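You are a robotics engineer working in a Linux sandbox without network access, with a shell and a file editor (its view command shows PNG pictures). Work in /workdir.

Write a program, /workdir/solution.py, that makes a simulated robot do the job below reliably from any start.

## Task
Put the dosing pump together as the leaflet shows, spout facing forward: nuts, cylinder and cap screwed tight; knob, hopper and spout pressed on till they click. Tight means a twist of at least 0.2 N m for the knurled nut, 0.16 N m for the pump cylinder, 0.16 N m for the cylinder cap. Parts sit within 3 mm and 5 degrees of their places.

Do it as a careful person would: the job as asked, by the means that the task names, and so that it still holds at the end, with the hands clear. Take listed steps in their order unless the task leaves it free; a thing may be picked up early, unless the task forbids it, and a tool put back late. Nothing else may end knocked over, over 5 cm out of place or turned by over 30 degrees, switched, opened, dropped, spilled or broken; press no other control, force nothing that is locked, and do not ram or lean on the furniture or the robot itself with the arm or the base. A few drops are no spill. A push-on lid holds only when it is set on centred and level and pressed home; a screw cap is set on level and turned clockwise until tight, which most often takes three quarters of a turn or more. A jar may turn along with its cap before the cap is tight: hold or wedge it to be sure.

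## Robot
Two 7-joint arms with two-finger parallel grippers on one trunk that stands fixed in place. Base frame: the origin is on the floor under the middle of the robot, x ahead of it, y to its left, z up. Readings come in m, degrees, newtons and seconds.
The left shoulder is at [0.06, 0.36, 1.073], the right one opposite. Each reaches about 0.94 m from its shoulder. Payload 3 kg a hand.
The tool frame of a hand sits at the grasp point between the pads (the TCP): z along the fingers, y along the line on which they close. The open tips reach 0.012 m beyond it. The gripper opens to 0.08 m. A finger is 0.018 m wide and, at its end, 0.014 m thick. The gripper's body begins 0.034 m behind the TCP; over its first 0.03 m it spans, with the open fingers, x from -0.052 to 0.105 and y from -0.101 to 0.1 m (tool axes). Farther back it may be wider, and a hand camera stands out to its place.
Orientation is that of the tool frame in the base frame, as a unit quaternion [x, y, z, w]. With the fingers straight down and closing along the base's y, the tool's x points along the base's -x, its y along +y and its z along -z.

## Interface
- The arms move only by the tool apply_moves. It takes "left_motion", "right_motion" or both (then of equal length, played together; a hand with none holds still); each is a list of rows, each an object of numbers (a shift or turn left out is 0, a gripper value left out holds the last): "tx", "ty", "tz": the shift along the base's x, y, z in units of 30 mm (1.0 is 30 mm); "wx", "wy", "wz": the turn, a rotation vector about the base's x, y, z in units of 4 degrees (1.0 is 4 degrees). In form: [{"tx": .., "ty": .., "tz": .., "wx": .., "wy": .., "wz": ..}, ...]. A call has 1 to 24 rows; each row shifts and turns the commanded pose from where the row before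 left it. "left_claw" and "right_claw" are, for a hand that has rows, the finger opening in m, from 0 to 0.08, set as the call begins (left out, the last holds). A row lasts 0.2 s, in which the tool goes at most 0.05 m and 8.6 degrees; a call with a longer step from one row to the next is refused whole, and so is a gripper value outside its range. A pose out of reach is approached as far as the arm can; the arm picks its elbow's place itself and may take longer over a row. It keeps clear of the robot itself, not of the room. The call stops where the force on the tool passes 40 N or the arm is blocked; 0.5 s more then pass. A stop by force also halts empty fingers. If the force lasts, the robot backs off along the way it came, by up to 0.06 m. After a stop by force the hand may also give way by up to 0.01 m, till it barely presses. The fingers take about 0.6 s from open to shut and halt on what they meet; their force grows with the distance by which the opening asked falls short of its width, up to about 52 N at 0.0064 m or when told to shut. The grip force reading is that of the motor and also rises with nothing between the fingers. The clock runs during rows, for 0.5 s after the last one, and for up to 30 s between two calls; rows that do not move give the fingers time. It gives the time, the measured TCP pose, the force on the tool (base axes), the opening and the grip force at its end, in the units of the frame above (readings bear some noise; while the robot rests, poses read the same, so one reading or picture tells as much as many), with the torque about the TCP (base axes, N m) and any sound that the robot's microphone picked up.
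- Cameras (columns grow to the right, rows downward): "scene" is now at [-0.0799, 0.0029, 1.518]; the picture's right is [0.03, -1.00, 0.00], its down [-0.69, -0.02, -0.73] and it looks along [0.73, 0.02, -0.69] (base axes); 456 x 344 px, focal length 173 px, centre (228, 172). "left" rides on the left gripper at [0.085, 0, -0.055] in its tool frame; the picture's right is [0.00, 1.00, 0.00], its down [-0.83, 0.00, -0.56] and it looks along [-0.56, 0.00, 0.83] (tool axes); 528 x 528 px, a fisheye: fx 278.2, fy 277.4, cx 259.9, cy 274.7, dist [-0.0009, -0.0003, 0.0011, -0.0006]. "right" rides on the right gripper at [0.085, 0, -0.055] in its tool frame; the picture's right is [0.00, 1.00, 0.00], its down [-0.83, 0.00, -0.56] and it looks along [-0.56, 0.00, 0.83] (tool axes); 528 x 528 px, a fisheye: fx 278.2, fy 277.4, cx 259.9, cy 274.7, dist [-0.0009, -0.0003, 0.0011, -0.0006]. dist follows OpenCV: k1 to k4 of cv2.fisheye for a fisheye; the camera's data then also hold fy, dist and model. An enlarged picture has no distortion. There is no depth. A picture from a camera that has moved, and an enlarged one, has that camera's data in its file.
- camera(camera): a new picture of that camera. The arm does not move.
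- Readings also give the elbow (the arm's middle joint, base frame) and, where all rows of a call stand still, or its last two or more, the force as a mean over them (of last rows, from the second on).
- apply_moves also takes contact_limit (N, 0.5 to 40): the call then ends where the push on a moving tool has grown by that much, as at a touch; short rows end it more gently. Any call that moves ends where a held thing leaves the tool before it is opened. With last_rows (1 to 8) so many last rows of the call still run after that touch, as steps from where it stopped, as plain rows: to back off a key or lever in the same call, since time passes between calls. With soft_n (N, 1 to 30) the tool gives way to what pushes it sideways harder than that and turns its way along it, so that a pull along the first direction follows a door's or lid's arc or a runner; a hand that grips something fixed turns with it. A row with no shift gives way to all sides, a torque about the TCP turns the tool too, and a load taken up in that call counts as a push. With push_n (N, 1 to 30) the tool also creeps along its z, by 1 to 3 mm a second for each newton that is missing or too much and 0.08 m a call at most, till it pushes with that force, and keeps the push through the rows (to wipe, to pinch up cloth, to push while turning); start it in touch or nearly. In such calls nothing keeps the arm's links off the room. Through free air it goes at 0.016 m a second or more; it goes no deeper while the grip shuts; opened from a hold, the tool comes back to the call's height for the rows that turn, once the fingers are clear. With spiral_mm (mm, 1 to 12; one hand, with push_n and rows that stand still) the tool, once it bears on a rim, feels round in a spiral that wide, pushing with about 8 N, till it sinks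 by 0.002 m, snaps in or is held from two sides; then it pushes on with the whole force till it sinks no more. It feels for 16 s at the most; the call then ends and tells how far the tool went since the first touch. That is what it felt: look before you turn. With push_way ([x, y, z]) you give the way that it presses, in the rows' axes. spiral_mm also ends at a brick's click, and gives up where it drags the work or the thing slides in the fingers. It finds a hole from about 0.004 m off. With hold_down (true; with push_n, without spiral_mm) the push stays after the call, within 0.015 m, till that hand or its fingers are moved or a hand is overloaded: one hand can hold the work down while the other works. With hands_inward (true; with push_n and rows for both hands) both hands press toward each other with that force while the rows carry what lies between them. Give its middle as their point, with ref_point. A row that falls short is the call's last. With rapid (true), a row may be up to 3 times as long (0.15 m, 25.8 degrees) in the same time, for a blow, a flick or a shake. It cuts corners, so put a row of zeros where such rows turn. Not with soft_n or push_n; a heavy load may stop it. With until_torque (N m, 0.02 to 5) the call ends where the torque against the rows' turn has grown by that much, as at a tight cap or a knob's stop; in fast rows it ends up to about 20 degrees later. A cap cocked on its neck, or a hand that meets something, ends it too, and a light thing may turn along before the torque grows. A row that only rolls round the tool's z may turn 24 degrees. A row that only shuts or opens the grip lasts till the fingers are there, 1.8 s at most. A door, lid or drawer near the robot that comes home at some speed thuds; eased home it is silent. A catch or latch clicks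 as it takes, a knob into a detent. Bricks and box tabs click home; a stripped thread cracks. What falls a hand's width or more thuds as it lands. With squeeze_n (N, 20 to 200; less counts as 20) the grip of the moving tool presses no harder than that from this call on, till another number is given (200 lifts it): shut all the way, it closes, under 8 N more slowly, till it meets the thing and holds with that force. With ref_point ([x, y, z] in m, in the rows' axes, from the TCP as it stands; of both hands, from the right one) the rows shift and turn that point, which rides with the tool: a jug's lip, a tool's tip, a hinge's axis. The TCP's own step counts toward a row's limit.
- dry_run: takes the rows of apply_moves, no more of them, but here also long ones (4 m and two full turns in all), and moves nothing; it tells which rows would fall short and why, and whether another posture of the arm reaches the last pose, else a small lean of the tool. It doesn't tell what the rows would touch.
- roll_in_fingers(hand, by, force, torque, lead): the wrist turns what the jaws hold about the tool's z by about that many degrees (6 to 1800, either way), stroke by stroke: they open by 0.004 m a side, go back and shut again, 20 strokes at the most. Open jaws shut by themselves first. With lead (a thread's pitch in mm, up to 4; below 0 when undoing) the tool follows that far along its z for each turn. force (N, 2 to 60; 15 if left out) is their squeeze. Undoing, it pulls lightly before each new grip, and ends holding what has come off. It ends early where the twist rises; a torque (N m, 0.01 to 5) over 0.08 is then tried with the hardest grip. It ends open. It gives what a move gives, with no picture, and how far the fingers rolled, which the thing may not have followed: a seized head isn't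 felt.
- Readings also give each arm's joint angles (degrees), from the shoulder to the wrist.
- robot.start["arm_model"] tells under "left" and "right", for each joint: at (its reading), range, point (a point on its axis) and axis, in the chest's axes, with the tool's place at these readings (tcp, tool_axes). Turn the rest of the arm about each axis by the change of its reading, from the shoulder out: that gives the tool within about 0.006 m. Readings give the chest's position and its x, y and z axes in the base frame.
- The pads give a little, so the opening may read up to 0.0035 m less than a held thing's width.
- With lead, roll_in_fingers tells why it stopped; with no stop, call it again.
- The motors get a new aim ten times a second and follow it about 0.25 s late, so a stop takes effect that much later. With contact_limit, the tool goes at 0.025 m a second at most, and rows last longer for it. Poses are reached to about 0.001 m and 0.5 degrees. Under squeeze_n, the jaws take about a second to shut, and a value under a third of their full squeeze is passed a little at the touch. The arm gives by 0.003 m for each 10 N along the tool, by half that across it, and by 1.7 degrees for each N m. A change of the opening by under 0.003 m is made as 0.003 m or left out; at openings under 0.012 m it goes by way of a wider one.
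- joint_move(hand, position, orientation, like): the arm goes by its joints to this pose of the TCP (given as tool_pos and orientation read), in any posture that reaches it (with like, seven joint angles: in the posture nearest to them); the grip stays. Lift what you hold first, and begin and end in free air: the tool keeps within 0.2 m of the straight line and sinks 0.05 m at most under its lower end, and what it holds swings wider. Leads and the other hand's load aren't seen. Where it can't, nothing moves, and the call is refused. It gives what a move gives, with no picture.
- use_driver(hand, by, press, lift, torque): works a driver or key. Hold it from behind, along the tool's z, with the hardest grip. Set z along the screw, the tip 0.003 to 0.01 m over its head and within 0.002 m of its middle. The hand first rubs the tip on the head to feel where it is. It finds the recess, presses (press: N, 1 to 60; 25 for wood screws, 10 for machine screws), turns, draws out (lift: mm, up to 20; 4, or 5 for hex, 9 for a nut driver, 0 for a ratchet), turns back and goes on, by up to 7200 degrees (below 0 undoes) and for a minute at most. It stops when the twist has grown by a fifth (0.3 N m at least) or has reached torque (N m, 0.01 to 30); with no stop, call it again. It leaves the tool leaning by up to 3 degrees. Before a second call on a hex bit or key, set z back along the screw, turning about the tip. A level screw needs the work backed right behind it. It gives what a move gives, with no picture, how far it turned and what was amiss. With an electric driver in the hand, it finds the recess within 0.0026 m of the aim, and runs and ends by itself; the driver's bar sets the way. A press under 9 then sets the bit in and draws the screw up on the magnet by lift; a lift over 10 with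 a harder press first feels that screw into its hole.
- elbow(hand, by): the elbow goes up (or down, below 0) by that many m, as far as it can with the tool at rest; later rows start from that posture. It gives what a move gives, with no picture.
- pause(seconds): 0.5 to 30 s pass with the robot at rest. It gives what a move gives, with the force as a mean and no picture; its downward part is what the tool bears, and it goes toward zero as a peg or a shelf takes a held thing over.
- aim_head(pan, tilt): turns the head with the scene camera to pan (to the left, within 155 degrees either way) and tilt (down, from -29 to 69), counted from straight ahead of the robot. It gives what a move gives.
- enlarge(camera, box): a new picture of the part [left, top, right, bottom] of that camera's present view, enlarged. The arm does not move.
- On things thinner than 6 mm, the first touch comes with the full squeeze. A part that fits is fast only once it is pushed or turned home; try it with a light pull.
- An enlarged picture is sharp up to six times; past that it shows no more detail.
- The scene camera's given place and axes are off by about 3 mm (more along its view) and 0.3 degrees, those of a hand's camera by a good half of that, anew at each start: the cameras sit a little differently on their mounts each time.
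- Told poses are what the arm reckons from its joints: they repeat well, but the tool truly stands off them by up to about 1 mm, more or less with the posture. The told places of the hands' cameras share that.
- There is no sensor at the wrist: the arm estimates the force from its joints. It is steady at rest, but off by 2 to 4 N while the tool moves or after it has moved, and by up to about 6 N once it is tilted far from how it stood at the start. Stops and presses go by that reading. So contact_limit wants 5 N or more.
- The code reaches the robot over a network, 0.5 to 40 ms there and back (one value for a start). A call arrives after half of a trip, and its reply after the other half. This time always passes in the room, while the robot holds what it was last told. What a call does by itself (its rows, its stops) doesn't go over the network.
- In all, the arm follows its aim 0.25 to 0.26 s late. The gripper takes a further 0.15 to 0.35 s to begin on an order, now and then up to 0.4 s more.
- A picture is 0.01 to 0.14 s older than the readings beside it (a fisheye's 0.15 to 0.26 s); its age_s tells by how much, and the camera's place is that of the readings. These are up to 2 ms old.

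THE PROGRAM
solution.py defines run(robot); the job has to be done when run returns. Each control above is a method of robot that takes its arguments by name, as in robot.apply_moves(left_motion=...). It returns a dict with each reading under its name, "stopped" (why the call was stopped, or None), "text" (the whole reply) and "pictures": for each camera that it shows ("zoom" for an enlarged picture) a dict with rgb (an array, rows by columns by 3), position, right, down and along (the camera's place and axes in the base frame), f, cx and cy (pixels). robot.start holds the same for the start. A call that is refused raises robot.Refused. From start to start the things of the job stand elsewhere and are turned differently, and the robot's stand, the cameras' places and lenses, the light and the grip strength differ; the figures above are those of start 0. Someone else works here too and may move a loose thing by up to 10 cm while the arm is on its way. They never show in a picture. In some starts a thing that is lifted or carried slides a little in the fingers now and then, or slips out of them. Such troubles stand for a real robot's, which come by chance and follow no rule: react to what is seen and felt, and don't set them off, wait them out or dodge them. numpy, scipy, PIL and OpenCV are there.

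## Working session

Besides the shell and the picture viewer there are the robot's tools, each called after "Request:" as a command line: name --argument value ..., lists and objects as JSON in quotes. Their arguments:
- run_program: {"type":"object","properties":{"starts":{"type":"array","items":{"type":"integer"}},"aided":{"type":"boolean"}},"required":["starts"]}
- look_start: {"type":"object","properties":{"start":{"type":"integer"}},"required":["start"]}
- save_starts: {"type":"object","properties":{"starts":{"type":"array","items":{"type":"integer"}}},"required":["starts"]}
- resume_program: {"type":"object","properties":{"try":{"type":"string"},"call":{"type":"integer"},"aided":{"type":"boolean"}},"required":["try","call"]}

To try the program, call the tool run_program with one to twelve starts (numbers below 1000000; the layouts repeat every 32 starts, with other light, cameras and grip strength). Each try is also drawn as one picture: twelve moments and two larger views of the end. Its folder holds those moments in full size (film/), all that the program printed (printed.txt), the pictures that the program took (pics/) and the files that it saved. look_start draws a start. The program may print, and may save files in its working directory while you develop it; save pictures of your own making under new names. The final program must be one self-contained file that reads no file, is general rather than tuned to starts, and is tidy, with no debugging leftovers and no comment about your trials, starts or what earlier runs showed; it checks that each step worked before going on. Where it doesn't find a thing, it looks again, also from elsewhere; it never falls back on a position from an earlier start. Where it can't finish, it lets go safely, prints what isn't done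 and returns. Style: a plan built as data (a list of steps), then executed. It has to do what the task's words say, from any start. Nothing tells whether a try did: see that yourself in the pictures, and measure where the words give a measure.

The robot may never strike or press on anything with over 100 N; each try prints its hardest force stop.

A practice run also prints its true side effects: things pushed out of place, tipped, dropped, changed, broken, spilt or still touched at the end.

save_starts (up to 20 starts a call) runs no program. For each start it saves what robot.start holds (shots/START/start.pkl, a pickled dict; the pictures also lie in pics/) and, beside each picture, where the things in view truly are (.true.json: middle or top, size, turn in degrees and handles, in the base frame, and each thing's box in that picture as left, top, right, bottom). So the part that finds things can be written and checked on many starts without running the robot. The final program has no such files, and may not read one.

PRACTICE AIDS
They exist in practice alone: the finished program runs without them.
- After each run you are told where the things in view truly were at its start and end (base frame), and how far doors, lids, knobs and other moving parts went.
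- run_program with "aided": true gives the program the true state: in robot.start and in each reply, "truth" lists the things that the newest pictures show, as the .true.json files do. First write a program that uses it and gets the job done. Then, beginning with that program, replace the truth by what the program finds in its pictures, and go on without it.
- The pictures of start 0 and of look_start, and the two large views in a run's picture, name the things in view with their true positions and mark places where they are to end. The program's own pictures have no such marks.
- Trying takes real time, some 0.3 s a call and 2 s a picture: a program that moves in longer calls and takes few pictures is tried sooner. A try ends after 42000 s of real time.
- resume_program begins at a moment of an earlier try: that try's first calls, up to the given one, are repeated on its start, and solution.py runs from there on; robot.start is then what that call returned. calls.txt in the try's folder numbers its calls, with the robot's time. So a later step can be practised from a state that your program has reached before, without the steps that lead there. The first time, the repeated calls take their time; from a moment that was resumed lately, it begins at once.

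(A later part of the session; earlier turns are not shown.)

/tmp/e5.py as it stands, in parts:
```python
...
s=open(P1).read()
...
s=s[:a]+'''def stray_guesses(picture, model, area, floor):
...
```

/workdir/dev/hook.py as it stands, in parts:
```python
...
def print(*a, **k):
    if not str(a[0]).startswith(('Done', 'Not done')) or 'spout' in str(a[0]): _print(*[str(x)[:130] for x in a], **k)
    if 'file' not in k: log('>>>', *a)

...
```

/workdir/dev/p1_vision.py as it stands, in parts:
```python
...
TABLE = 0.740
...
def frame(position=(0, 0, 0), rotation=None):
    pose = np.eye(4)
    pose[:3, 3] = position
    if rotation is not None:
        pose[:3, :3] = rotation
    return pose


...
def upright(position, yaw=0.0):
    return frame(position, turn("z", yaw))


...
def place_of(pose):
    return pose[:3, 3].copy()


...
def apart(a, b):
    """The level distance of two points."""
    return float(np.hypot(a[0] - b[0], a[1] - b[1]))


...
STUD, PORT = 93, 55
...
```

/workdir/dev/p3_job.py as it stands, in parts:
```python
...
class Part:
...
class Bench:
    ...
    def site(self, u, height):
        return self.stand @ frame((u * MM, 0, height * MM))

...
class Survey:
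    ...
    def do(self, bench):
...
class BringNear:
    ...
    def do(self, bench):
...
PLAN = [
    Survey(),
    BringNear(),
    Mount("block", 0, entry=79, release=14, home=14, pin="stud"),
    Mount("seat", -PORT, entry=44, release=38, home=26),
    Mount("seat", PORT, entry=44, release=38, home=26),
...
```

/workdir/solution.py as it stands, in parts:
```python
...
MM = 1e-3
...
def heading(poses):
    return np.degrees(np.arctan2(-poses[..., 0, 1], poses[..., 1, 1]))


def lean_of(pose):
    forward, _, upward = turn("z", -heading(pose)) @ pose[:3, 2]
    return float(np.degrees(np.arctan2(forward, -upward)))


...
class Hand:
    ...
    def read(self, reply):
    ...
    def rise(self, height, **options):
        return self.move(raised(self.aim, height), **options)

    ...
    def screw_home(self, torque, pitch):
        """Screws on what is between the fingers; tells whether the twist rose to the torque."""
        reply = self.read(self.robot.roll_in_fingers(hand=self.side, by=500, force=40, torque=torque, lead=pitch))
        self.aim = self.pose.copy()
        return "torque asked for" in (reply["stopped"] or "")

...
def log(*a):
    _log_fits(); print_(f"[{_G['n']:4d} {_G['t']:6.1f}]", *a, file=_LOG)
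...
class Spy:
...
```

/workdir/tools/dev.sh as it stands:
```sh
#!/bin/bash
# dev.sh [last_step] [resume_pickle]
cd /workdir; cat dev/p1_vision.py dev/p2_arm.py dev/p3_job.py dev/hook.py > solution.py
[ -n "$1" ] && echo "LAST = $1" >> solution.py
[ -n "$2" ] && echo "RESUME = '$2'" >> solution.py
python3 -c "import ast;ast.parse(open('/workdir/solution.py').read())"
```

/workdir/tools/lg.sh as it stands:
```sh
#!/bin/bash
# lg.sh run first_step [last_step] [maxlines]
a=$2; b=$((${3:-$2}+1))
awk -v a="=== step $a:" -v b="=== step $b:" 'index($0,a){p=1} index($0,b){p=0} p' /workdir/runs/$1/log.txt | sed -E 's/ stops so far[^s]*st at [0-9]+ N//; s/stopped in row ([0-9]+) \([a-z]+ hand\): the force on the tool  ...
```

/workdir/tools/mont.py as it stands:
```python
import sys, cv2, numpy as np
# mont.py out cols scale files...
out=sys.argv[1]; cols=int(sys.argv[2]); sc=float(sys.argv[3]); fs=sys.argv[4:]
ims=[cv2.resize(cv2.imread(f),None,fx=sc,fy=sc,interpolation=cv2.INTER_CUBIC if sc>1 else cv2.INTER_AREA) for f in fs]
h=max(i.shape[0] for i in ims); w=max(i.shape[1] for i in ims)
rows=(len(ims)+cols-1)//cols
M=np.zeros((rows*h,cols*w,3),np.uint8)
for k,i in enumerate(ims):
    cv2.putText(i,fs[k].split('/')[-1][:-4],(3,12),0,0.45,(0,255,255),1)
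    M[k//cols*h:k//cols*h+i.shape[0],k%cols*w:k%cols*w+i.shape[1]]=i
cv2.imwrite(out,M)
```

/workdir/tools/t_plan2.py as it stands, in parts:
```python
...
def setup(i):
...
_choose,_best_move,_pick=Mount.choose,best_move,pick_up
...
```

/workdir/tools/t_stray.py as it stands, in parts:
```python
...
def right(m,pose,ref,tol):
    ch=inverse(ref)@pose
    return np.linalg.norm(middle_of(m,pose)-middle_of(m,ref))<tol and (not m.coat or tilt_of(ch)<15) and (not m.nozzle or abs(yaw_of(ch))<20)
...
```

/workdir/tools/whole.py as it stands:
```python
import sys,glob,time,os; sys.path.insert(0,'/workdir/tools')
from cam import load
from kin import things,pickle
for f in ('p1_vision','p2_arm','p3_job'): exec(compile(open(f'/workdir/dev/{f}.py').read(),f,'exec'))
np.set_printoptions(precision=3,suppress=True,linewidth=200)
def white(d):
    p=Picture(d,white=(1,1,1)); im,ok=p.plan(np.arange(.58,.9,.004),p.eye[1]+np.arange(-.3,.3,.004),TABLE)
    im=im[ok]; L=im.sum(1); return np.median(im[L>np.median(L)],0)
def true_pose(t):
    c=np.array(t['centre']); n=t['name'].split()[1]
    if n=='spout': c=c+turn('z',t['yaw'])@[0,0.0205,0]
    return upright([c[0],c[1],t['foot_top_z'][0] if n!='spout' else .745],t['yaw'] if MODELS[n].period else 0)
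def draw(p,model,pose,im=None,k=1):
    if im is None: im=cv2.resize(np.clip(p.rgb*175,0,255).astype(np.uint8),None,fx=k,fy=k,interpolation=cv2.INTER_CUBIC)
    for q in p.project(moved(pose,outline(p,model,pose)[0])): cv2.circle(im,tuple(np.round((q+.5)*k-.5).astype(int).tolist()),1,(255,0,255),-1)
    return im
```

Request:
resume_program --try "049_start69" --call 175

```text
start 69: the program ran to its end; ended at 337 s after 21 calls; force stops 0; side effects: none; picture: runs/051_start69/film.png
truly, at the start (base frame, m): pump stand middle [0.81, 0.02, 0.78], turned 95.0 degrees; valve block middle [0.729, 0.372, 0.76], turned 2.0 degrees; pump gasket middle [0.732, 0.291, 0.758], turned 2.0 degrees; valve cover middle [0.734, 0.21, 0.755], turned 2.0 degrees; valve seat middle [0.717, -0.185, 0.757], turned -99.0 degrees; valve ball middle [0.652, -0.175, 0.753], turned -99.0 degrees; valve seat middle [0.705, -0.26, 0.757], turned -99.0 degrees; valve ball middle [0.64, -0.25, 0.753], turned -99.0 degrees; pump piston middle [0.835, -0.281, 0.795], turned -99.0 degrees; knurled nut middle [0.628, -0.325, 0.754], turned -99.0 degrees; knurled nut middle [0.693, -0.335, 0.754], turned -99.0 degrees; pump cylinder middle [0.847, -0.206, 0.783], turned -99.0 degrees; cylinder cap middle [0.782, -0.196, 0.753], turned -99.0 degrees; piston knob middle [0.77, -0.271, 0.756], turned -99.0 degrees; pump hopper middle [0.823, -0.356, 0.791], turned -99.0 degrees; pump spout middle [0.751, -0.359, 0.767], turned -9.0 degrees
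truly, at the end (base frame, m): pump stand middle [0.687, 0.005, 0.78], turned 145.0 degrees; valve block middle [0.688, 0.005, 0.769], turned -35.0 degrees; pump gasket middle [0.687, 0.006, 0.785], turned -35.0 degrees; valve cover middle [0.688, 0.005, 0.797], turned 145.0 degrees; valve seat middle [0.642, 0.037, 0.778], turned -73.0 degrees; valve ball middle [0.642, 0.036, 0.78], turned -88.0 degrees; valve seat middle [0.733, -0.025, 0.778], turned -89.0 degrees; valve ball middle [0.732, -0.026, 0.78], turned -87.0 degrees; pump piston middle [0.835, -0.281, 0.795], turned -99.0 degrees; knurled nut middle [0.764, -0.048, 0.816], turned -96.0 degrees; knurled nut middle [0.693, -0.335, 0.754], turned -99.0 degrees; pump cylinder middle [0.847, -0.206, 0.783], turned -99.0 degrees; cylinder cap middle [0.782, -0.196, 0.753], turned -99.0 degrees; piston knob middle [0.77, -0.271, 0.756], turned -99.0 degrees; pump hopper middle [0.823, -0.356, 0.791], turned -99.0 degrees; pump spout middle [0.751, -0.359, 0.767], turned -9.0 degrees
```

```bash
cd /workdir; cut -c1-420 runs/051_start69/log.txt | sed 's/[{}'"'"']//g; s/, /,/g; s/squeeze_n: 22,until_torque: 0.45,//'
```

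```text
[   0    0.0] [22.1,58.6,2.9,63.9,-2.7,57.3,45.0] [0.3481,-0.239,1.167] [ 0.7638 -0.0475  0.8242]
[   1  254.9]   R apply r11 dt254.9 claw: 0.037 [763.4,-47.3,824.2] y-158 l-0 q7 -163 ez1.14 Q<2,66,37,62,-38,63> F [-0.9,-1.4,-0.4] T-0.11 w36.9
[   2  259.2]   R apply r12 dt4.3 claw: 0.0 [763.5,-46.9,822.6] y-62 l0 q7 85 ez1.17 Q<26,59,-3,64,3,57> F [0.2,-1.3,-2.3] T-0.06 w27.6
[   3  263.3]   R apply r12 dt4.1 claw: 0.037 [763.6,-47.5,824.5] y-158 l0 q7 -164 ez1.14 Q<3,65,36,62,-36,64> F [-0.4,-3.0,0.0] T-0.05 w37.5
[   4  267.6]   R apply r12 dt4.3 claw: 0.0 [763.3,-47.0,822.9] y-62 l0 q7 84 ez1.17 Q<27,59,-4,64,4,57> F [-0.8,2.6,1.3] T0.08 w26.4
[   5  271.0]   R apply r12 dt3.4 claw: 0.037 [763.6,-47.6,824.6] y-158 l-0 q7 -163 ez1.15 Q<3,65,36,62,-37,63> F [-0.4,-2.6,-1.2] T-0.09 w37.2
[   6  274.5]   R apply r12 dt3.5 claw: 0.0 [763.5,-47.0,823.3] y-62 l-0 q7 85 ez1.17 Q<26,59,-4,64,4,57> F [0.1,0.6,-0.6] T-0.07 w27.6
[   7  277.8]   R apply r12 dt3.3 claw: 0.037 [763.9,-47.9,824.5] y-158 l0 q7 -164 ez1.14 Q<2,66,37,62,-38,64> F [-0.8,-1.2,-0.4] T-0.10 w37.5
[   8  281.6]   R apply r12 dt3.8 claw: 0.0 [763.5,-47.3,823.2] y-62 l0 q7 85 ez1.17 Q<26,59,-3,64,3,58> F [-1.2,-0.4,-0.2] T-0.01 w27.3
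[   9  284.8]   R apply r12 dt3.2 claw: 0.037 [763.8,-47.8,824.0] y-158 l-0 q7 -163 ez1.14 Q<2,66,38,62,-39,64> F [-2.1,-3.3,-0.5] T-0.08 w37.5
[  10  289.7]   R apply r12 dt4.9 claw: 0.0 [763.6,-47.3,822.8] y-62 l0 q7 85 ez1.17 Q<25,59,-2,64,2,57> F [1.1,-4.2,-3.5] T-0.13 w26.4
[  11  293.9]   R apply r12 dt4.2 claw: 0.037 [763.8,-46.4,824.0] y-158 l-0 q7 -163 ez1.14 Q<3,65,36,62,-37,63> F [0.3,-1.1,1.5] T-0.05 w37.2
[  12  298.3]   R apply r12 dt4.4 claw: 0.0 [763.3,-47.0,822.9] y-62 l0 q7 84 ez1.17 Q<26,59,-4,64,4,58> F [-1.3,-1.8,-2.8] T-0.07 w27.0
[  13  301.7]   R apply r12 dt3.4 claw: 0.037 [763.9,-48.2,824.8] y-158 l0 q7 -163 ez1.14 Q<3,65,37,62,-38,64> F [-0.3,-2.2,0.3] T-0.09 w37.2
[  14  305.5]   R apply r12 dt3.8 claw: 0.0 [763.4,-47.0,824.1] y-62 l0 q7 85 ez1.17 Q<26,59,-3,64,3,58> F [1.3,1.4,0.0] T-0.13 w27.0
[  15  308.9]   R apply r12 dt3.4 claw: 0.037 [763.6,-47.3,825.2] y-158 l0 q7 -163 ez1.14 Q<2,66,37,62,-38,64> F [-0.3,-2.0,-1.9] T-0.04 w37.2
[  16  312.5]   R apply r12 dt3.6 claw: 0.0 [763.5,-47.5,823.7] y-62 l-0 q7 85 ez1.17 Q<26,59,-3,64,3,57> F [0.7,-2.2,-0.2] T0.01 w26.1
[  17  316.5]   R apply r12 dt4.0 claw: 0.037 [763.4,-47.1,824.0] y-158 l-0 q7 -163 ez1.14 Q<2,66,37,62,-38,64> F [-0.5,-2.0,0.2] T-0.07 w37.2
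[  18  321.0]   R apply r12 dt4.5 claw: 0.0 [763.4,-47.4,823.8] y-62 l0 q7 85 ez1.17 Q<26,59,-3,64,3,58> F [1.2,-0.3,0.1] T0.11 w27.0
[  19  323.4]   R apply r7 dt2.4 claw: 0.037 [763.8,-48.3,824.6] y68 l-0 q7 -36 ez1.16 Q<12,61,20,63,-20,60> F [-0.2,-1.3,-1.8] T0.02 w36.9
[  20  335.9]   R roll_ r0 dt12.5 by: 500,force: 40,torque: 0.5,lead: 1.25 [763.4,-47.2,824.2] y48 l0 q7 -18 ez1.16 Q<14,60,16,63,-16,59> F [0.1,-2.8,-0.1] T-0.10 w42.0 fingers rolled: 11.0 strokes: 2 stopped: the twist at the wrist rose to the torque asked for
[  21  337.3]   R apply r4 dt1.4 claw: 0.037 [763.4,-47.4,864.5] y48 l0 q7 -18 ez1.18 Q<14,56,17,64,-16,62> F [0.4,-2.2,-0.2] T-0.08 w36.9
```

```bash
cd /workdir; cat > dev/x23.py <<'E'

def run(robot):
    spy = Spy(robot)
    class H(Hand):
        def __init__(self, robot, side):
            self.robot, self.side, self.sign = robot, side, 1 if side == 'left' else -1
            self.shoulder = np.array([0.06, 0.36 * self.sign, 1.073]); self.clicked = False; self.load = None
            self.read(robot.start); self.aim = self.pose.copy()
    hand = H(spy, 'right')
    log(robot.start['text'])
    try:
        hand.screw_home(0.5, 1.25)
        hand.screw_home(0.35, 1.25)
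        hand.rise(40 * MM, claw=0.037, still=2)
    except Setback as e: log(e)
    log(robot.dry_run(right_motion=[dict(tz=2)])['text'])
    for i in range(2):
        try: spy.elbow(hand='right', by=0.2)
        except Exception as e: log(e)
    log(robot.dry_run(right_motion=[dict(tz=2)])['text'])
E
tools/dev.sh; cat dev/x23.py >> solution.py
```

```text
(no output)
```

Request:
resume_program --try "049_start69" --call 195

```text
start 69: the program ran to its end; ended at 449 s after 7 calls; force stops 0; side effects: none; picture: runs/052_start69/film.png
truly, at the start (base frame, m): pump stand middle [0.81, 0.02, 0.78], turned 95.0 degrees; valve block middle [0.729, 0.372, 0.76], turned 2.0 degrees; pump gasket middle [0.732, 0.291, 0.758], turned 2.0 degrees; valve cover middle [0.734, 0.21, 0.755], turned 2.0 degrees; valve seat middle [0.717, -0.185, 0.757], turned -99.0 degrees; valve ball middle [0.652, -0.175, 0.753], turned -99.0 degrees; valve seat middle [0.705, -0.26, 0.757], turned -99.0 degrees; valve ball middle [0.64, -0.25, 0.753], turned -99.0 degrees; pump piston middle [0.835, -0.281, 0.795], turned -99.0 degrees; knurled nut middle [0.628, -0.325, 0.754], turned -99.0 degrees; knurled nut middle [0.693, -0.335, 0.754], turned -99.0 degrees; pump cylinder middle [0.847, -0.206, 0.783], turned -99.0 degrees; cylinder cap middle [0.782, -0.196, 0.753], turned -99.0 degrees; piston knob middle [0.77, -0.271, 0.756], turned -99.0 degrees; pump hopper middle [0.823, -0.356, 0.791], turned -99.0 degrees; pump spout middle [0.751, -0.359, 0.767], turned -9.0 degrees
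truly, at the end (base frame, m): pump stand middle [0.687, 0.005, 0.78], turned 145.0 degrees; valve block middle [0.688, 0.005, 0.769], turned -35.0 degrees; pump gasket middle [0.687, 0.006, 0.785], turned -35.0 degrees; valve cover middle [0.688, 0.005, 0.797], turned 145.0 degrees; pump piston middle [0.835, -0.281, 0.795], turned -99.0 degrees; knurled nut middle [0.763, -0.048, 0.816], turned -96.0 degrees; knurled nut middle [0.693, -0.335, 0.754], turned -99.0 degrees; pump cylinder middle [0.847, -0.206, 0.783], turned -99.0 degrees; cylinder cap middle [0.782, -0.196, 0.753], turned -99.0 degrees; piston knob middle [0.77, -0.271, 0.756], turned -99.0 degrees; pump hopper middle [0.823, -0.356, 0.791], turned -99.0 degrees; pump spout middle [0.751, -0.359, 0.767], turned -9.0 degrees; second dosing pump tray middle [0.737, -0.265, 0.747], turned -99.0 degrees; dosing pump leaflet middle [1.02, 0.03, 0.873], turned -94.0 degrees; first dosing pump tray middle [0.732, 0.291, 0.748], turned -88.0 degrees; gift box middle [0.59, 0.79, 0.885], turned 0.0 degrees
```

```bash
cd /workdir; cut -c1-520 runs/052_start69/log.txt | sed 's/[{}'"'"']//g; s/, /,/g' | grep -v "^left"
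```

```text
[   0    0.0] t: 387.8
right_tool_pos: [0.7629,-0.0484,0.824]
right_orientation: [0.86,0.51,-0.002,-0.001]
right_force: [-0.6,-1.6,-0.6]
right_mean force: [-0.67,-1.58,-0.57]
right_wrist_torque: [0.17,-0.01,-0.19]
right_width: 0.042
right_finger_force: 0.1
right_joint angles: [57.2,82.3,-70.9,59.2,73.2,78.2,119.8]
right_elbow: [0.2969,-0.1361,1.0889]
chest position: [0.0001,0.0001,1.0729]
chest axes: [[1.0,0.0,0.0],[0.0,1.0,0.0],[0.0,0.0,1.0]]
head pan,tilt: [2.1,42.2]
fingers rolled: 346.0
strokes: 8
[   1  415.4]   R roll_ r0 dt415.4 by: 500,force: 40,torque: 0.5,lead: 1.25 [762.9,-48.4,823.9] y-119 l0 q7 120 ez1.09 Q<58,83,-72,59,74,78> F [1.1,-1.6,-0.5] T-0.29 w27.0 fingers rolled: 2.0 strokes: 5 stopped: the arm has no room for the strokes
[   2  445.6]   R roll_ r0 dt30.2 by: 500,force: 40,torque: 0.35,lead: 1.25 [762.8,-48.4,823.8] y-119 l0 q7 120 ez1.08 Q<58,84,-74,59,77,80> F [-1.3,-1.0,0.4] T-0.19 w27.0 fingers rolled: 2.0 strokes: 5 stopped: the arm has no room for the strokes
[   3  446.8]   R apply r4 dt1.2 claw: 0.037 [762.8,-48.4,823.8] y-119 l0 q7 120 ez1.08 Q<58,85,-75,59,78,80> F [-0.7,-2.0,-0.1] T-0.20 w36.9 right hand out of reach,approached as far as the arm can: row 1 (row 1: joint 7 at its end (1 is at the shoulder); short by 0.02 m and 0.0 degrees)
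[   3  446.8] the arm fell short
[   3  446.8] right hand would fall short: row 1 (row 1: joint 7 at its end (1 is at the shoulder); short by 0.06 m and 0.0 degrees; another posture of the arm reaches the last pose)
[   4  447.7]   R elbow r0 dt0.9 by: 0.2 [762.8,-48.4,823.8] y-119 l0 q7 120 ez1.08 Q<58,85,-75,59,78,80> F [-0.8,-2.0,-0.2] T-0.20 w36.9 right hand out of reach,approached as far as the arm can: row 1
[   5  448.5]   R elbow r0 dt0.8 by: 0.2 [762.8,-48.4,823.8] y-119 l0 q7 120 ez1.08 Q<58,85,-75,59,78,80> F [-0.7,-2.0,-0.1] T-0.22 w36.9 right hand out of reach,approached as far as the arm can: row 1
[   5  448.5] right hand would fall short: row 1 (row 1: joint 7 at its end (1 is at the shoulder); short by 0.06 m and 0.0 degrees; another posture of the arm reaches the last pose)
```

```bash
cd /workdir; grep -h "roll_" runs/04[578]_*/log.txt runs/050_*/log.txt | sed -E 's/.*torque.: ([0-9.]+).*fingers rolled: ([0-9.]+) strokes: ([0-9]+)(.*)/\1 \2 \3 \4/' | awk '{k=$1" strokes "$3" "$5" "$6" "$7; n[k]++; if($2>m[k])m[k]=$2} END{for(k in n)print n[k],k,m[k]}' | sort -k4,4n; cat > dev/x23.py <<'E'

def run(robot):
    spy = Spy(robot)
    class H(Hand):
        def __init__(self, robot, side):
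            self.robot, self.side, self.sign = robot, side, 1 if side == 'left' else -1
            self.shoulder = np.array([0.06, 0.36 * self.sign, 1.073]); self.clicked = False; self.load = None
            self.read(robot.start); self.aim = self.pose.copy()
    hand = H(spy, 'right')
    log(robot.start['text'], heading(hand.pose), lean_of(hand.pose))
E
tools/dev.sh; cat dev/x23.py >> solution.py; ls runs/049_start72/pics | tail -12
```

```text
1 0.35 strokes 2 the twist at 1.0
14 0.3 strokes 2 the twist at 22.0
15 0.5 strokes 2 the twist at 62.0
16 0.25 strokes 2 the twist at 2.0
38 0.46 strokes 2 the twist at 37.0
1 0.5 strokes 3 the twist at 63.0
2 0.3 strokes 3 the twist at 92.0
2 0.5 strokes 4 the twist at 153.0
2 0.5 strokes 5    500.0
3 0.5 strokes 5 the twist at 185.0
1 0.5 strokes 6 the twist at 192.0
1 0.5 strokes 7    500.0
1 0.5 strokes 7 the twist at 354.0
1 0.5 strokes 8    500.0
475_zoom.json
475_zoom.png
476_zoom.json
476_zoom.png
479_zoom.json
479_zoom.png
492_zoom.json
492_zoom.png
494_zoom.json
494_zoom.png
496_zoom.json
496_zoom.png
```

Request:
resume_program --try "049_start72" --call 450

```text
start 72: the program ran to its end; ended at 920 s after 0 calls; force stops 0; side effects: pump spout is still touched; picture: runs/053_start72/film.png
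truly, at the start (base frame, m): pump stand middle [0.795, 0.14, 0.78], turned 74.0 degrees; valve block middle [0.804, 0.542, 0.76], turned -25.0 degrees; pump gasket middle [0.77, 0.468, 0.758], turned -25.0 degrees; valve cover middle [0.737, 0.394, 0.755], turned -25.0 degrees; valve seat middle [0.732, -0.063, 0.757], turned -87.0 degrees; valve ball middle [0.666, -0.067, 0.753], turned -87.0 degrees; valve seat middle [0.736, -0.139, 0.757], turned -87.0 degrees; valve ball middle [0.67, -0.142, 0.753], turned -87.0 degrees; pump piston middle [0.868, -0.133, 0.795], turned -87.0 degrees; knurled nut middle [0.674, -0.218, 0.754], turned -87.0 degrees; knurled nut middle [0.74, -0.215, 0.754], turned -87.0 degrees; pump cylinder middle [0.864, -0.057, 0.783], turned -87.0 degrees; cylinder cap middle [0.798, -0.06, 0.753], turned -87.0 degrees; piston knob middle [0.802, -0.136, 0.756], turned -87.0 degrees; pump hopper middle [0.872, -0.209, 0.791], turned -87.0 degrees; pump spout middle [0.801, -0.227, 0.767], turned 3.0 degrees
truly, at the end (base frame, m): pump stand middle [0.685, 0.121, 0.78], turned 127.0 degrees; valve block middle [0.685, 0.121, 0.769], turned -53.0 degrees; pump gasket middle [0.685, 0.122, 0.785], turned -53.0 degrees; valve cover middle [0.685, 0.12, 0.797], turned 127.0 degrees; valve seat middle [0.653, 0.165, 0.778], turned -65.0 degrees; valve ball middle [0.653, 0.165, 0.78], turned -63.0 degrees; valve seat middle [0.719, 0.077, 0.778], turned -81.0 degrees; valve ball middle [0.719, 0.076, 0.78], turned -80.0 degrees; pump piston middle [0.686, 0.121, 0.862], turned -69.0 degrees; knurled nut middle [0.629, 0.195, 0.816], turned -75.0 degrees; knurled nut middle [0.74, 0.046, 0.816], turned -92.0 degrees; pump cylinder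 middle [0.685, 0.12, 0.835], turned -65.0 degrees; cylinder cap middle [0.685, 0.12, 0.872], turned -67.0 degrees; piston knob middle [0.686, 0.121, 0.915], turned -65.0 degrees; pump hopper middle [0.718, 0.076, 0.843], turned -65.0 degrees; pump spout middle [0.624, -0.023, 1.019], turned -119.0 degrees
```

```bash
cd /workdir; cut -c1-520 runs/053_start72/log.txt | sed 's/[{}'"'"']//g; s/, /,/g' | grep -v "^left"; echo; grep -c "plan move" runs/04[57]_*/log.txt runs/050_*/log.txt | tr '\n' ' '; echo;  grep -E "plan|===|>>> Set|is down" runs/050_start72/log.txt | cut -c1-170 | sed -n 3,80p
```

```text
[   0    0.0] t: 920.5
right_tool_pos: [0.6397,-0.0373,1.0134]
right_orientation: [-0.435,0.671,0.359,0.482]
right_force: [-1.8,0.7,2.5]
right_wrist_torque: [0.06,0.24,-0.4]
right_width: 0.0183
right_finger_force: 43.1
right_joint angles: [-31.9,56.3,52.4,103.6,-103.2,-29.2,39.4]
right_elbow: [0.3412,-0.4579,1.207]
right joints allow a turn about the tools z of: [80.0,-290.0]
chest position: [0.0,-0.0001,1.0729]
chest axes: [[1.0,-0.0003,-0.0001],[0.0003,1.0,0.0],[0.0001,0.0,1.0]]
head pan,tilt: [8.2,42.3] 68.59699080562774 73.85217979013548

runs/045_start44/log.txt:0 runs/045_start45/log.txt:0 runs/045_start46/log.txt:0 runs/045_start47/log.txt:0 runs/045_start48/log.txt:0 runs/045_start49/log.txt:0 runs/045_start50/log.txt:0 runs/045_start51/log.txt:1 runs/047_start52/log.txt:0 runs/047_start53/log.txt:0 runs/047_start54/log.txt:0 runs/047_start55/log.txt:0 runs/047_start56/log.txt:0 runs/047_start57/log.txt:0 runs/047_start58/log.txt:0 runs/047_start59/log.txt:0 runs/050_start69/log.txt:0 runs/050_start72/log.txt:3 runs/050_start74/log.txt:0 runs/050_start78/log.txt:1 
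[  76  172.7] === step 2: setting the block in   cpu 55 wall 191
[  76  172.7] plan mount block tilt 0 cost 11.3
[ 113  232.3] === step 3: setting the seat in on the IN side   cpu 59 wall 268
[ 113  232.3] plan mount seat tilt 0 cost 3.5
[ 129  254.6] === step 4: setting the seat in on the OUT side   cpu 61 wall 293
[ 129  254.6] plan mount seat tilt 0 cost 3.5
[ 132  265.3] >>> Setback in setting the seat in on the OUT side: the seat is not where it was
[ 148  305.1] plan mount seat tilt 0 cost 3.6
[ 164  335.1] === step 5: setting the ball in on the IN side   cpu 85 wall 383
[ 164  335.1] plan mount ball tilt 0 cost 5.0
[ 179  354.2] === step 6: setting the ball in on the OUT side   cpu 87 wall 405
[ 179  354.2] plan mount ball tilt 0 cost 1.0
[ 197  379.1] === step 7: setting the gasket in   cpu 88 wall 434
[ 197  379.1] plan mount gasket tilt 0 cost 0.3
[ 219  403.9] === step 8: setting the cover in   cpu 92 wall 468
[ 219  403.9] plan mount cover tilt 0 cost 41.3
[ 219  403.9] plan move cover tilt 0 at [737.0, 395.0, 755.0] cost 2.6 left lean -10 heading -24 waist 20 skew 0 set_down cpu 2.3
[ 232  431.6] is down [650.0, 268.0, 746.0] tilt 1
[ 236  438.5] plan mount cover tilt 5 cost 0.7
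[ 262  484.6] === step 9: setting the nut in on the IN side, screwing it tight   cpu 114 wall 592
[ 273  511.2] plan mount nut tilt 0 cost 1.0
[ 314  648.4] === step 10: setting the nut in on the OUT side, screwing it tight   cpu 133 wall 856
[ 314  648.4] plan mount nut tilt 0 cost 1.8
[ 355  761.9] === step 11: setting the cylinder in, screwing it tight   cpu 137 wall 1015
[ 355  761.9] plan mount cylinder tilt 0 cost 3.1
[ 386  838.4] === step 12: setting the piston in   cpu 141 wall 1112
[ 386  838.4] plan mount piston tilt 0 cost 1.7
[ 402  865.1] === step 13: setting the cap in, screwing it tight   cpu 145 wall 1147
[ 402  865.1] plan mount cap tilt 0 cost 5.6
[ 434  943.6] === step 14: setting the knob in, pressing it on   cpu 150 wall 1272
[ 434  943.6] plan mount knob tilt 0 cost 1.6
[ 460  985.1] === step 15: setting the hopper in on the IN side, pressing it on   cpu 154 wall 1317
[ 460  985.1] plan mount hopper tilt 0 cost 1.9
[ 488 1030.2] === step 16: setting the spout in on the OUT side, turning it to face forward, pressing it on   cpu 159 wall 1367
[ 488 1030.2] plan mount spout tilt 0 cost inf
[ 488 1030.2] plan move spout tilt 0 at [800.0, -206.0, 767.0] cost -0.9 right lean 0 heading 46 waist 48 skew 0 set_down cpu 0.2
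[ 501 1055.9] is down [725.0, -191.0, 745.0] tilt 0
[ 505 1062.7] plan mount spout tilt 90 cost inf
[ 505 1062.7] plan move spout tilt 90 at [726.0, -221.0, 754.0] cost 7.7 right lean -0 heading -65 waist 18 skew -30 offer cpu 0.6
[ 513 1095.4] plan mount spout tilt 1 cost 16.4
```

```bash
cd /workdir; W=190 tools/lg.sh 050_start72 1 1 100 | grep -E "fit stand|cl: 36|Setback"; python3 tools/mont.py /tmp/m.png 3 1.4 runs/050_start72/film/00*.png runs/050_start72/film/03*.png runs/050_start72/film/11*.png; cat tools/t_plan2.py
```

```text
p13 19 fit stand sup 0.70 col 1.00 m 193 at [794.9,140.0,740.0] yaw 73.9 tilt 0.0 shift [-0.2,-2.2,-0.0] | err [-0.1,0.0] z -0.0 yaw -0.1
21 L r2 dt1.7 cl: 36 [752.1,45.9,800.5] y-60 l-0 q7 -29 F [3.7,6.9,-5.4] T0.01 w7.8
p14 27 fit stand sup 0.76 col 1.00 m 450 at [784.6,134.9,740.0] yaw 69.9 tilt 0.0 shift [-0.7,-0.4,0.0] | err [1.6,0.9] z 0.0 yaw -0.1
p15 29 fit stand sup 0.76 col 0.98 m 203 at [784.0,134.9,740.3] yaw 69.9 tilt 0.0 shift [-0.6,-0.0,0.3] | err [1.0,0.9] z 0.3 yaw -0.1
31 L r7 dt8.0 cl: 36 [642.3,266.3,807.9] y70 l0 q7 74 F [3.0,-4.6,-16.9] T0.37 w7.8
p16 37 fit stand sup 0.69 col 1.00 m 387 at [683.7,184.0,740.0] yaw 116.6 tilt 0.0 shift [-1.8,-0.1,0.0] | err [0.7,1.0] z 0.0 yaw 0.6
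p17 39 fit stand sup 0.70 col 1.00 m 190 at [683.8,182.9,740.0] yaw 116.6 tilt 0.0 shift [0.0,-1.1,-0.0] | err [0.8,-0.1] z -0.0 yaw 0.6
41 L r5 dt5.7 cl: 36 [640.9,20.4,801.1] y-40 l-0 q7 -6 F [3.4,7.5,-5.2] T-0.02 w7.8
p18 47 fit stand sup 0.69 col 1.00 m 364 at [640.5,116.3,739.9] yaw 89.3 tilt 0.0 shift [-1.2,0.2,-0.1] | err [1.5,0.3] z -0.1 yaw 0.3
p19 49 fit stand sup 0.50 col 0.30 m 91 at [639.9,114.2,739.9] yaw 89.4 tilt 0.0 shift [-0.6,-2.1,-0.1] | err [0.9,-1.8] z -0.1 yaw 0.4
51 L r2 dt1.6 cl: 36 [659.0,205.7,802.2] y-100 l0 q7 -80 F [-0.5,7.0,-11.1] T-0.08 w8.1
p20 57 fit stand sup 0.73 col 0.99 m 418 at [651.1,115.8,740.1] yaw 84.2 tilt 0.0 shift [-0.3,0.3,0.1] | err [1.1,0.8] z 0.1 yaw 0.2
p21 59 fit stand sup 0.47 col 0.58 m 162 at [651.0,113.2,740.0] yaw 84.3 tilt 0.0 shift [-0.1,-2.6,0.0] | err [1.0,-1.8] z 0.0 yaw 0.3
61 L r2 dt1.7 cl: 36 [679.5,204.2,802.4] y-100 l0 q7 -81 F [-0.3,5.4,-12.3] T0.05 w8.1
p22 67 fit stand sup 0.74 col 1.00 m 424 at [663.4,116.0,740.1] yaw 78.7 tilt 0.0 shift [0.1,1.2,0.1] | err [1.4,-0.0] z 0.1 yaw -0.3
p23 69 fit stand sup 0.66 col 1.00 m 165 at [662.2,115.7,739.9] yaw 78.9 tilt 0.0 shift [-1.2,-0.3,-0.1] | err [0.2,-0.3] z -0.1 yaw -0.1
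71 L r4 dt4.9 cl: 36 [742.8,23.5,801.4] y-90 l-0 q7 -60 F [0.4,-3.6,-12.8] T0.13 w7.8
p24 76 fit stand sup 0.75 col 1.00 m 413 at [719.7,113.7,739.9] yaw 104.9 tilt 0.0 shift [-1.1,-1.0,-0.1] | err [0.7,0.7] z -0.1 yaw -0.1
# mock robot: checks the planning (no physics, no vision). usage: t_plan2.py [starts]; env DROP=n random fallen poses per start
exec(open('/workdir/tools/whole.py').read())
exec(open('/workdir/tools/ik.py').read().split("if __name__")[0]) if os.environ.get('IK') else None
class Mock:
    class Refused(Exception): pass
    def __init__(s,i):
        s.start=pickle.load(open(f'/workdir/shots/{i}/start.pkl','rb')); s.r={k:v for k,v in s.start.items() if k!='pictures'}; s.t=0; s.T=things(i); s.calls=0
        s.P={h:frame(s.r[h+'_tool_pos'],Rotation.from_quat(s.r[h+'_orientation']).as_matrix()) for h in ('left','right')}
        s.stand=true_pose([t for t in s.T if 'stand' in t['name']][0]); s.stud=None; s.worst={}; s.drags=[]; s.step=''; s.next_width=None
    def w(s,k,v):
        if v<s.worst.get(k,(9e9,))[0]: s.worst[k]=(v,s.step)
    def apply_moves(s,**k):
        side='left' if 'left_motion' in k else 'right'; h=getattr(s.b,side); rows=k[side+'_motion']; assert 1<=len(rows)<=24; s.calls+=1
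        if side+'_claw' in k:
            c=k[side+'_claw']
            if c==0 and s.next_width is not None: c,s.next_width=s.next_width,None
            s.stud=abs(c-7.5*MM)<1e-9
            s.r[side+'_width']=c; s.t+=.6
        for r in rows:
            v=np.array([r.get(x,0) for x in ROW_KEYS],float); sh=v[:3]*.03; ro=v[3:]*4
            assert np.linalg.norm(sh)<=.05 and (np.linalg.norm(ro)<=8.6 or (abs(ro[2])<=24.001 and not sh.any()))
            s.t+=max(.2,np.linalg.norm(sh)/.025 if 'contact_limit' in k else 0)
            P=s.P[side]
            if s.stud and np.hypot(*sh[:2])>1e-4:
                c=flat(s.stand[:2,3]); a=flat(s.stand[:2,0]); g=flat(P[:2,3]); sd=np.sign(((g-c)/a).real); w=flat(sh)/abs(flat(sh))
                e=w*np.exp(2j*np.arctan(np.tan(np.angle(a*sd/w)/2)*np.exp(-abs(flat(sh))/.2))); c=c+.093*a*sd+flat(sh)-.093*e
                s.stand=upright((c.real,c.imag,TABLE),np.degrees(np.angle(e*sd)))
            s.P[side]=P=frame(P[:3,3]+sh,Rotation.from_rotvec(np.radians(ro)).as_matrix()@P[:3,:3])
            s.w('reach',h.reach_to_spare(P)*1e3); s.w('roll',164-abs(h.roll(P)))
            posts=s.b.posts(); posts=posts[np.hypot(*(posts[:,:2]-P[:2,3]).T)>.012]
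            if len(posts) and not s.stud and not any(q.holder is h for q in s.b.loose): s.w('gap',gaps(moved(P,BODY_POINTS),posts)*1e3)
            s.w('ground',s.b.headroom(moved(P,BODY_POINTS))*1e3); s.w('arm',gaps(h.forearm(P[None]),s.b.posts())[0]*1e3-55 if not any(q.holder is h for q in s.b.loose) else 99)
        s.t+=.5
        s.r[side+'_tool_pos']=P[:3,3]; s.r[side+'_orientation']=Rotation.from_matrix(P[:3,:3]).as_quat(); s.r[side+'_joint angles']=[0]*6+[h.roll(P)*h.sign-45]
        r=dict(s.r,stopped=None,text='')
        if 'contact_limit' not in k and len(rows)==1 and -.2<rows[0].get('tz',0)<-.1 and not h.load: r['heard']='snap'
        return r
    def roll_in_fingers(s,**k): s.t+=13; return dict(s.r,stopped='torque asked for')
_close=Hand.close_on
def close_on(self,width,*a): self.robot.next_width=width; _close(self,width,*a)
Hand.close_on=close_on; Hand.calibrate=lambda s:None; Hand.view=lambda s:None
class Eye: eye=np.zeros(3)
def setup(i):
    m=Mock(i); b=m.b=Bench(m)
    b.note_front=lambda p:setattr(b,'front',FRONT[i])
    def note_tray(side,p):
        if side=='left': q=true_pose([t for t in m.T if 'gasket' in t['name']][0])
        else: q=upright(true_pose([t for t in m.T if 'knob' in t['name']][0])[:3,3],[t for t in m.T if 'spout' in t['name']][0]['yaw'])@frame((-.033,0,0))
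        q[2,3]=TABLE; b.trays[side]=q
        b.terraces += [(q, 281 * MM, 241 * MM, TABLE + 11 * MM), (q, 264 * MM, 224 * MM, TRAY)]
        return q
    b.note_tray=note_tray
    b.examine=lambda p:setattr(p,'doubted',False) or setattr(p,'stray',True)
    b.note_parts=lambda h,kinds,a:b.loose.extend(Part(t['name'].split()[1],true_pose(t)) for t in m.T if t['name'].split()[1] in kinds)
    def find_stand():
        next(b.lookouts((.75,.06) if b.stand is None else place_of(b.stand))); b.stand=m.stand.copy(); m.drags.append((*m.stand[:2,3].round(3).tolist(),round(yaw_of(m.stand))))
    b.find_stand=find_stand; b.measure_loose=b.measure_load=lambda *a,**k:None; b.measure_stand=lambda *a,**k:Eye
    b.inspect=lambda h,p:b.stand@p.pose
    return m,b
fit=lambda *a,**k:Sighting(a[2],0,0)
LOG=[]
_choose,_best_move,_pick=Mount.choose,best_move,pick_up
def choose(self,bench,part):
    c=_choose(self,bench,part)
    if c[0]>LIMIT and not part.fallen: LOG.append(f'{part.kind[:4]}:{c[1].side[0]}{lean_of(c[2]):.0f}={c[0]:.0f}' if len(c)>1 else f'{part.kind[:4]}:none')
    return c
def best_move(bench,part,o=False):
    c=_best_move(bench,part,o); LOG.append(f'[mv {part.kind[:4]} t{tilt_of(part.pose):.0f} '+(f'{c[1].side[0]} l{lean_of(part.pose@c[2]):.0f} w{c[2][2,3]/MM:.0f} k{abs(np.degrees(np.arcsin(c[2][2,1]))):.0f} {c[3].__name__[:3]}={c[0]:.0f}]' if c[1] else 'none]')); return c
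Mount.choose=choose; LIMIT=9
def go(i):
    m,b=setup(i); LOG.clear(); t0=time.process_time()
    for st in PLAN:
        m.step=getattr(st,'kind',type(st).__name__)[:4]
        try: st.do(b)
        except Setback as e: LOG.append(f'FAIL {m.step} {e}'); break
    print(i,f't{m.t:.0f} cpu{time.process_time()-t0:.0f} n{len(m.drags)-1}',m.drags[-1],' '.join(f'{k}{v[0]:.0f}({v[1]})' for k,v in m.worst.items()),*LOG,flush=True)
FRONT={}
for i in range(32):
    d=pickle.load(open(f'/workdir/shots/{i}/start.pkl','rb'))['pictures']['scene']; p=Picture(d,white=(1,1,1))
    im,_=p.plan(np.array([.49,.50,.535,.55,.59,.6]),np.arange(-.1,.1,.005),TABLE); v=np.median(im.sum(-1),1)
    FRONT[i]=.52 if abs(v[2:4].mean()-v[4:].mean())<abs(v[2:4].mean()-v[:2].mean()) else .57
if __name__=='__main__':
    for i in (map(int,sys.argv[1:]) if sys.argv[1:] else range(32)): go(i)
```

View /tmp/m.png

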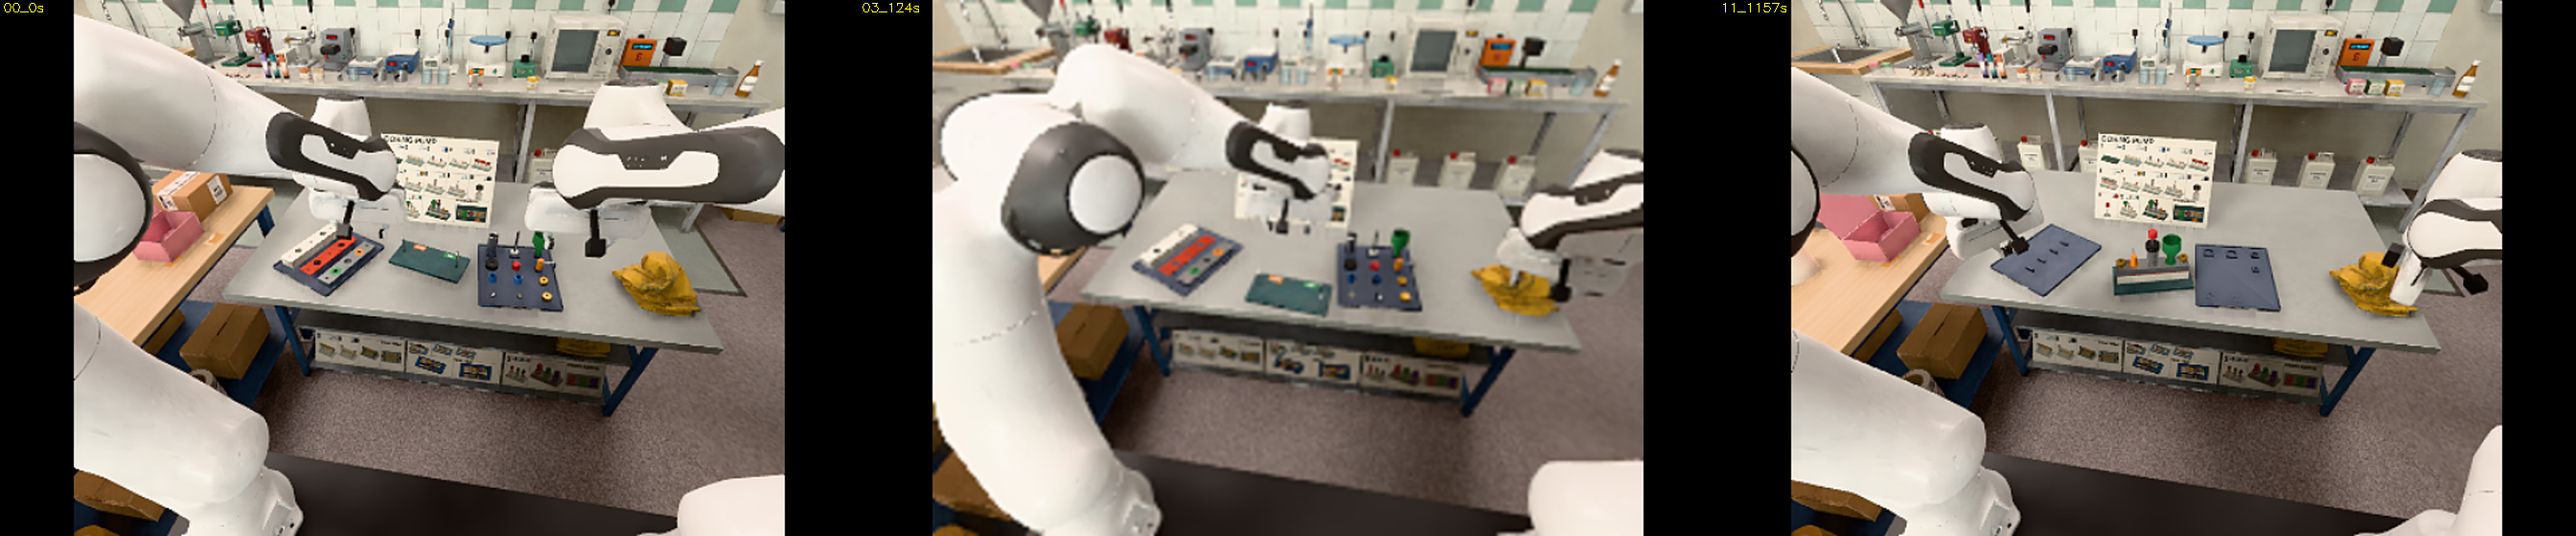

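```bash
cd /workdir; cat > tools/t_spout.py <<'E'
exec(open('/workdir/tools/t_plan2.py').read().split("if __name__=='__main__'")[0])
m,b=setup(8); PLAN[0].do(b); b.stand=m.stand
spout=next(p for p in b.loose if p.kind=='spout'); b.loose=[spout]
b.fitted=[Part(s.kind,frame((s.u*MM,0,s.home*MM))) for s in PLAN[2:-1]]
print('rows: centre; columns: yaw 0..345; entry: cost (far stud distance-770)')
for c in [(.62,.05),(.66,0.0),(.64,.12),(.68,.05),(.66,.12),(.685,.12),(.70,.1)]:
    row=[]
    for yaw in range(0,360,15):
        b.stand=upright((*c,TABLE),yaw); r=_choose(PLAN[-1],b,spout)
        d=max(apart(place_of(b.site(u,0)),b.right.shoulder) for u in (-STUD,STUD))
        row.append(f'{min(r[0],99):2.0f}({d*1e3-775:3.0f})')
    print(c,' '.join(row))
E
python3 tools/t_spout.py
```

```text
rows: centre; columns: yaw 0..345; entry: cost (far stud distance-770)
(0.62, 0.05) 11( -4) 11(  6) 11( 12) 11( 11) 11(  5) 11( -6) 11(-22) 11(-42) 11(-65) 12(-61) 12(-39) 12(-19) 12( -4) 12(  6) 12( 12) 13( 11) 13(  5) 12( -6) 12(-22) 12(-42) 12(-65) 12(-61) 12(-39) 11(-19)
(0.66, 0.0) 11(  6) 11( 15) 11( 18) 12( 15) 12(  7) 11( -6) 11(-23) 11(-44) 12(-68) 12(-47) 12(-26) 12( -8) 12(  6) 12( 15) 12( 18) 13( 15) 12(  7) 12( -6) 12(-23) 12(-44) 12(-68) 12(-47) 12(-26) 11( -8)
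(0.64, 0.12) 53( 52) 53( 63) 54( 70) 60( 70) 67( 66) 47( 55) 24( 40) 13( 21) 13( -1) 12( -8) 12( 15) 12( 35) 12( 52) 12( 63) 12( 70) 13( 70) 13( 66) 12( 55) 12( 40) 12( 21) 12( -1) 12( -8) 12( 15) 13( 35)
(0.68, 0.05) 36( 47) 47( 57) 51( 61) 46( 60) 35( 53) 19( 40) 13( 23) 13(  3) 12(-20) 12( -8) 12( 14) 12( 33) 12( 47) 12( 57) 12( 61) 13( 60) 12( 53) 12( 40) 12( 23) 12(  3) 12(-20) 12( -8) 12( 14) 12( 33)
(0.66, 0.12) 54( 68) 64( 79) 83( 85) 99( 86) 99( 81) 99( 70) 64( 55) 27( 35) 13( 13) 13(  9) 12( 32) 12( 52) 12( 68) 12( 79) 12( 85) 13( 86) 13( 81) 12( 70) 12( 55) 12( 35) 12( 13) 12(  9) 12( 32) 47( 52)
(0.685, 0.12) 96( 89) 99(100) 99(105) 99(105) 99(100) 99( 89) 99( 73) 95( 53) 37( 31) 13( 30) 13( 53) 12( 73) 12( 89) 12(100) 12(105) 13(105) 13(100) 12( 89) 12( 73) 12( 53) 12( 31) 12( 30) 28( 53) 66( 73)
(0.7, 0.1) 99( 90) 99(101) 99(106) 99(105) 99( 99) 99( 87) 99( 71) 88( 51) 32( 28) 13( 33) 13( 56) 12( 75) 12( 90) 12(101) 12(106) 13(105) 13( 99) 12( 87) 12( 71) 12( 51) 12( 28) 13( 33) 36( 56) 69( 75)
```

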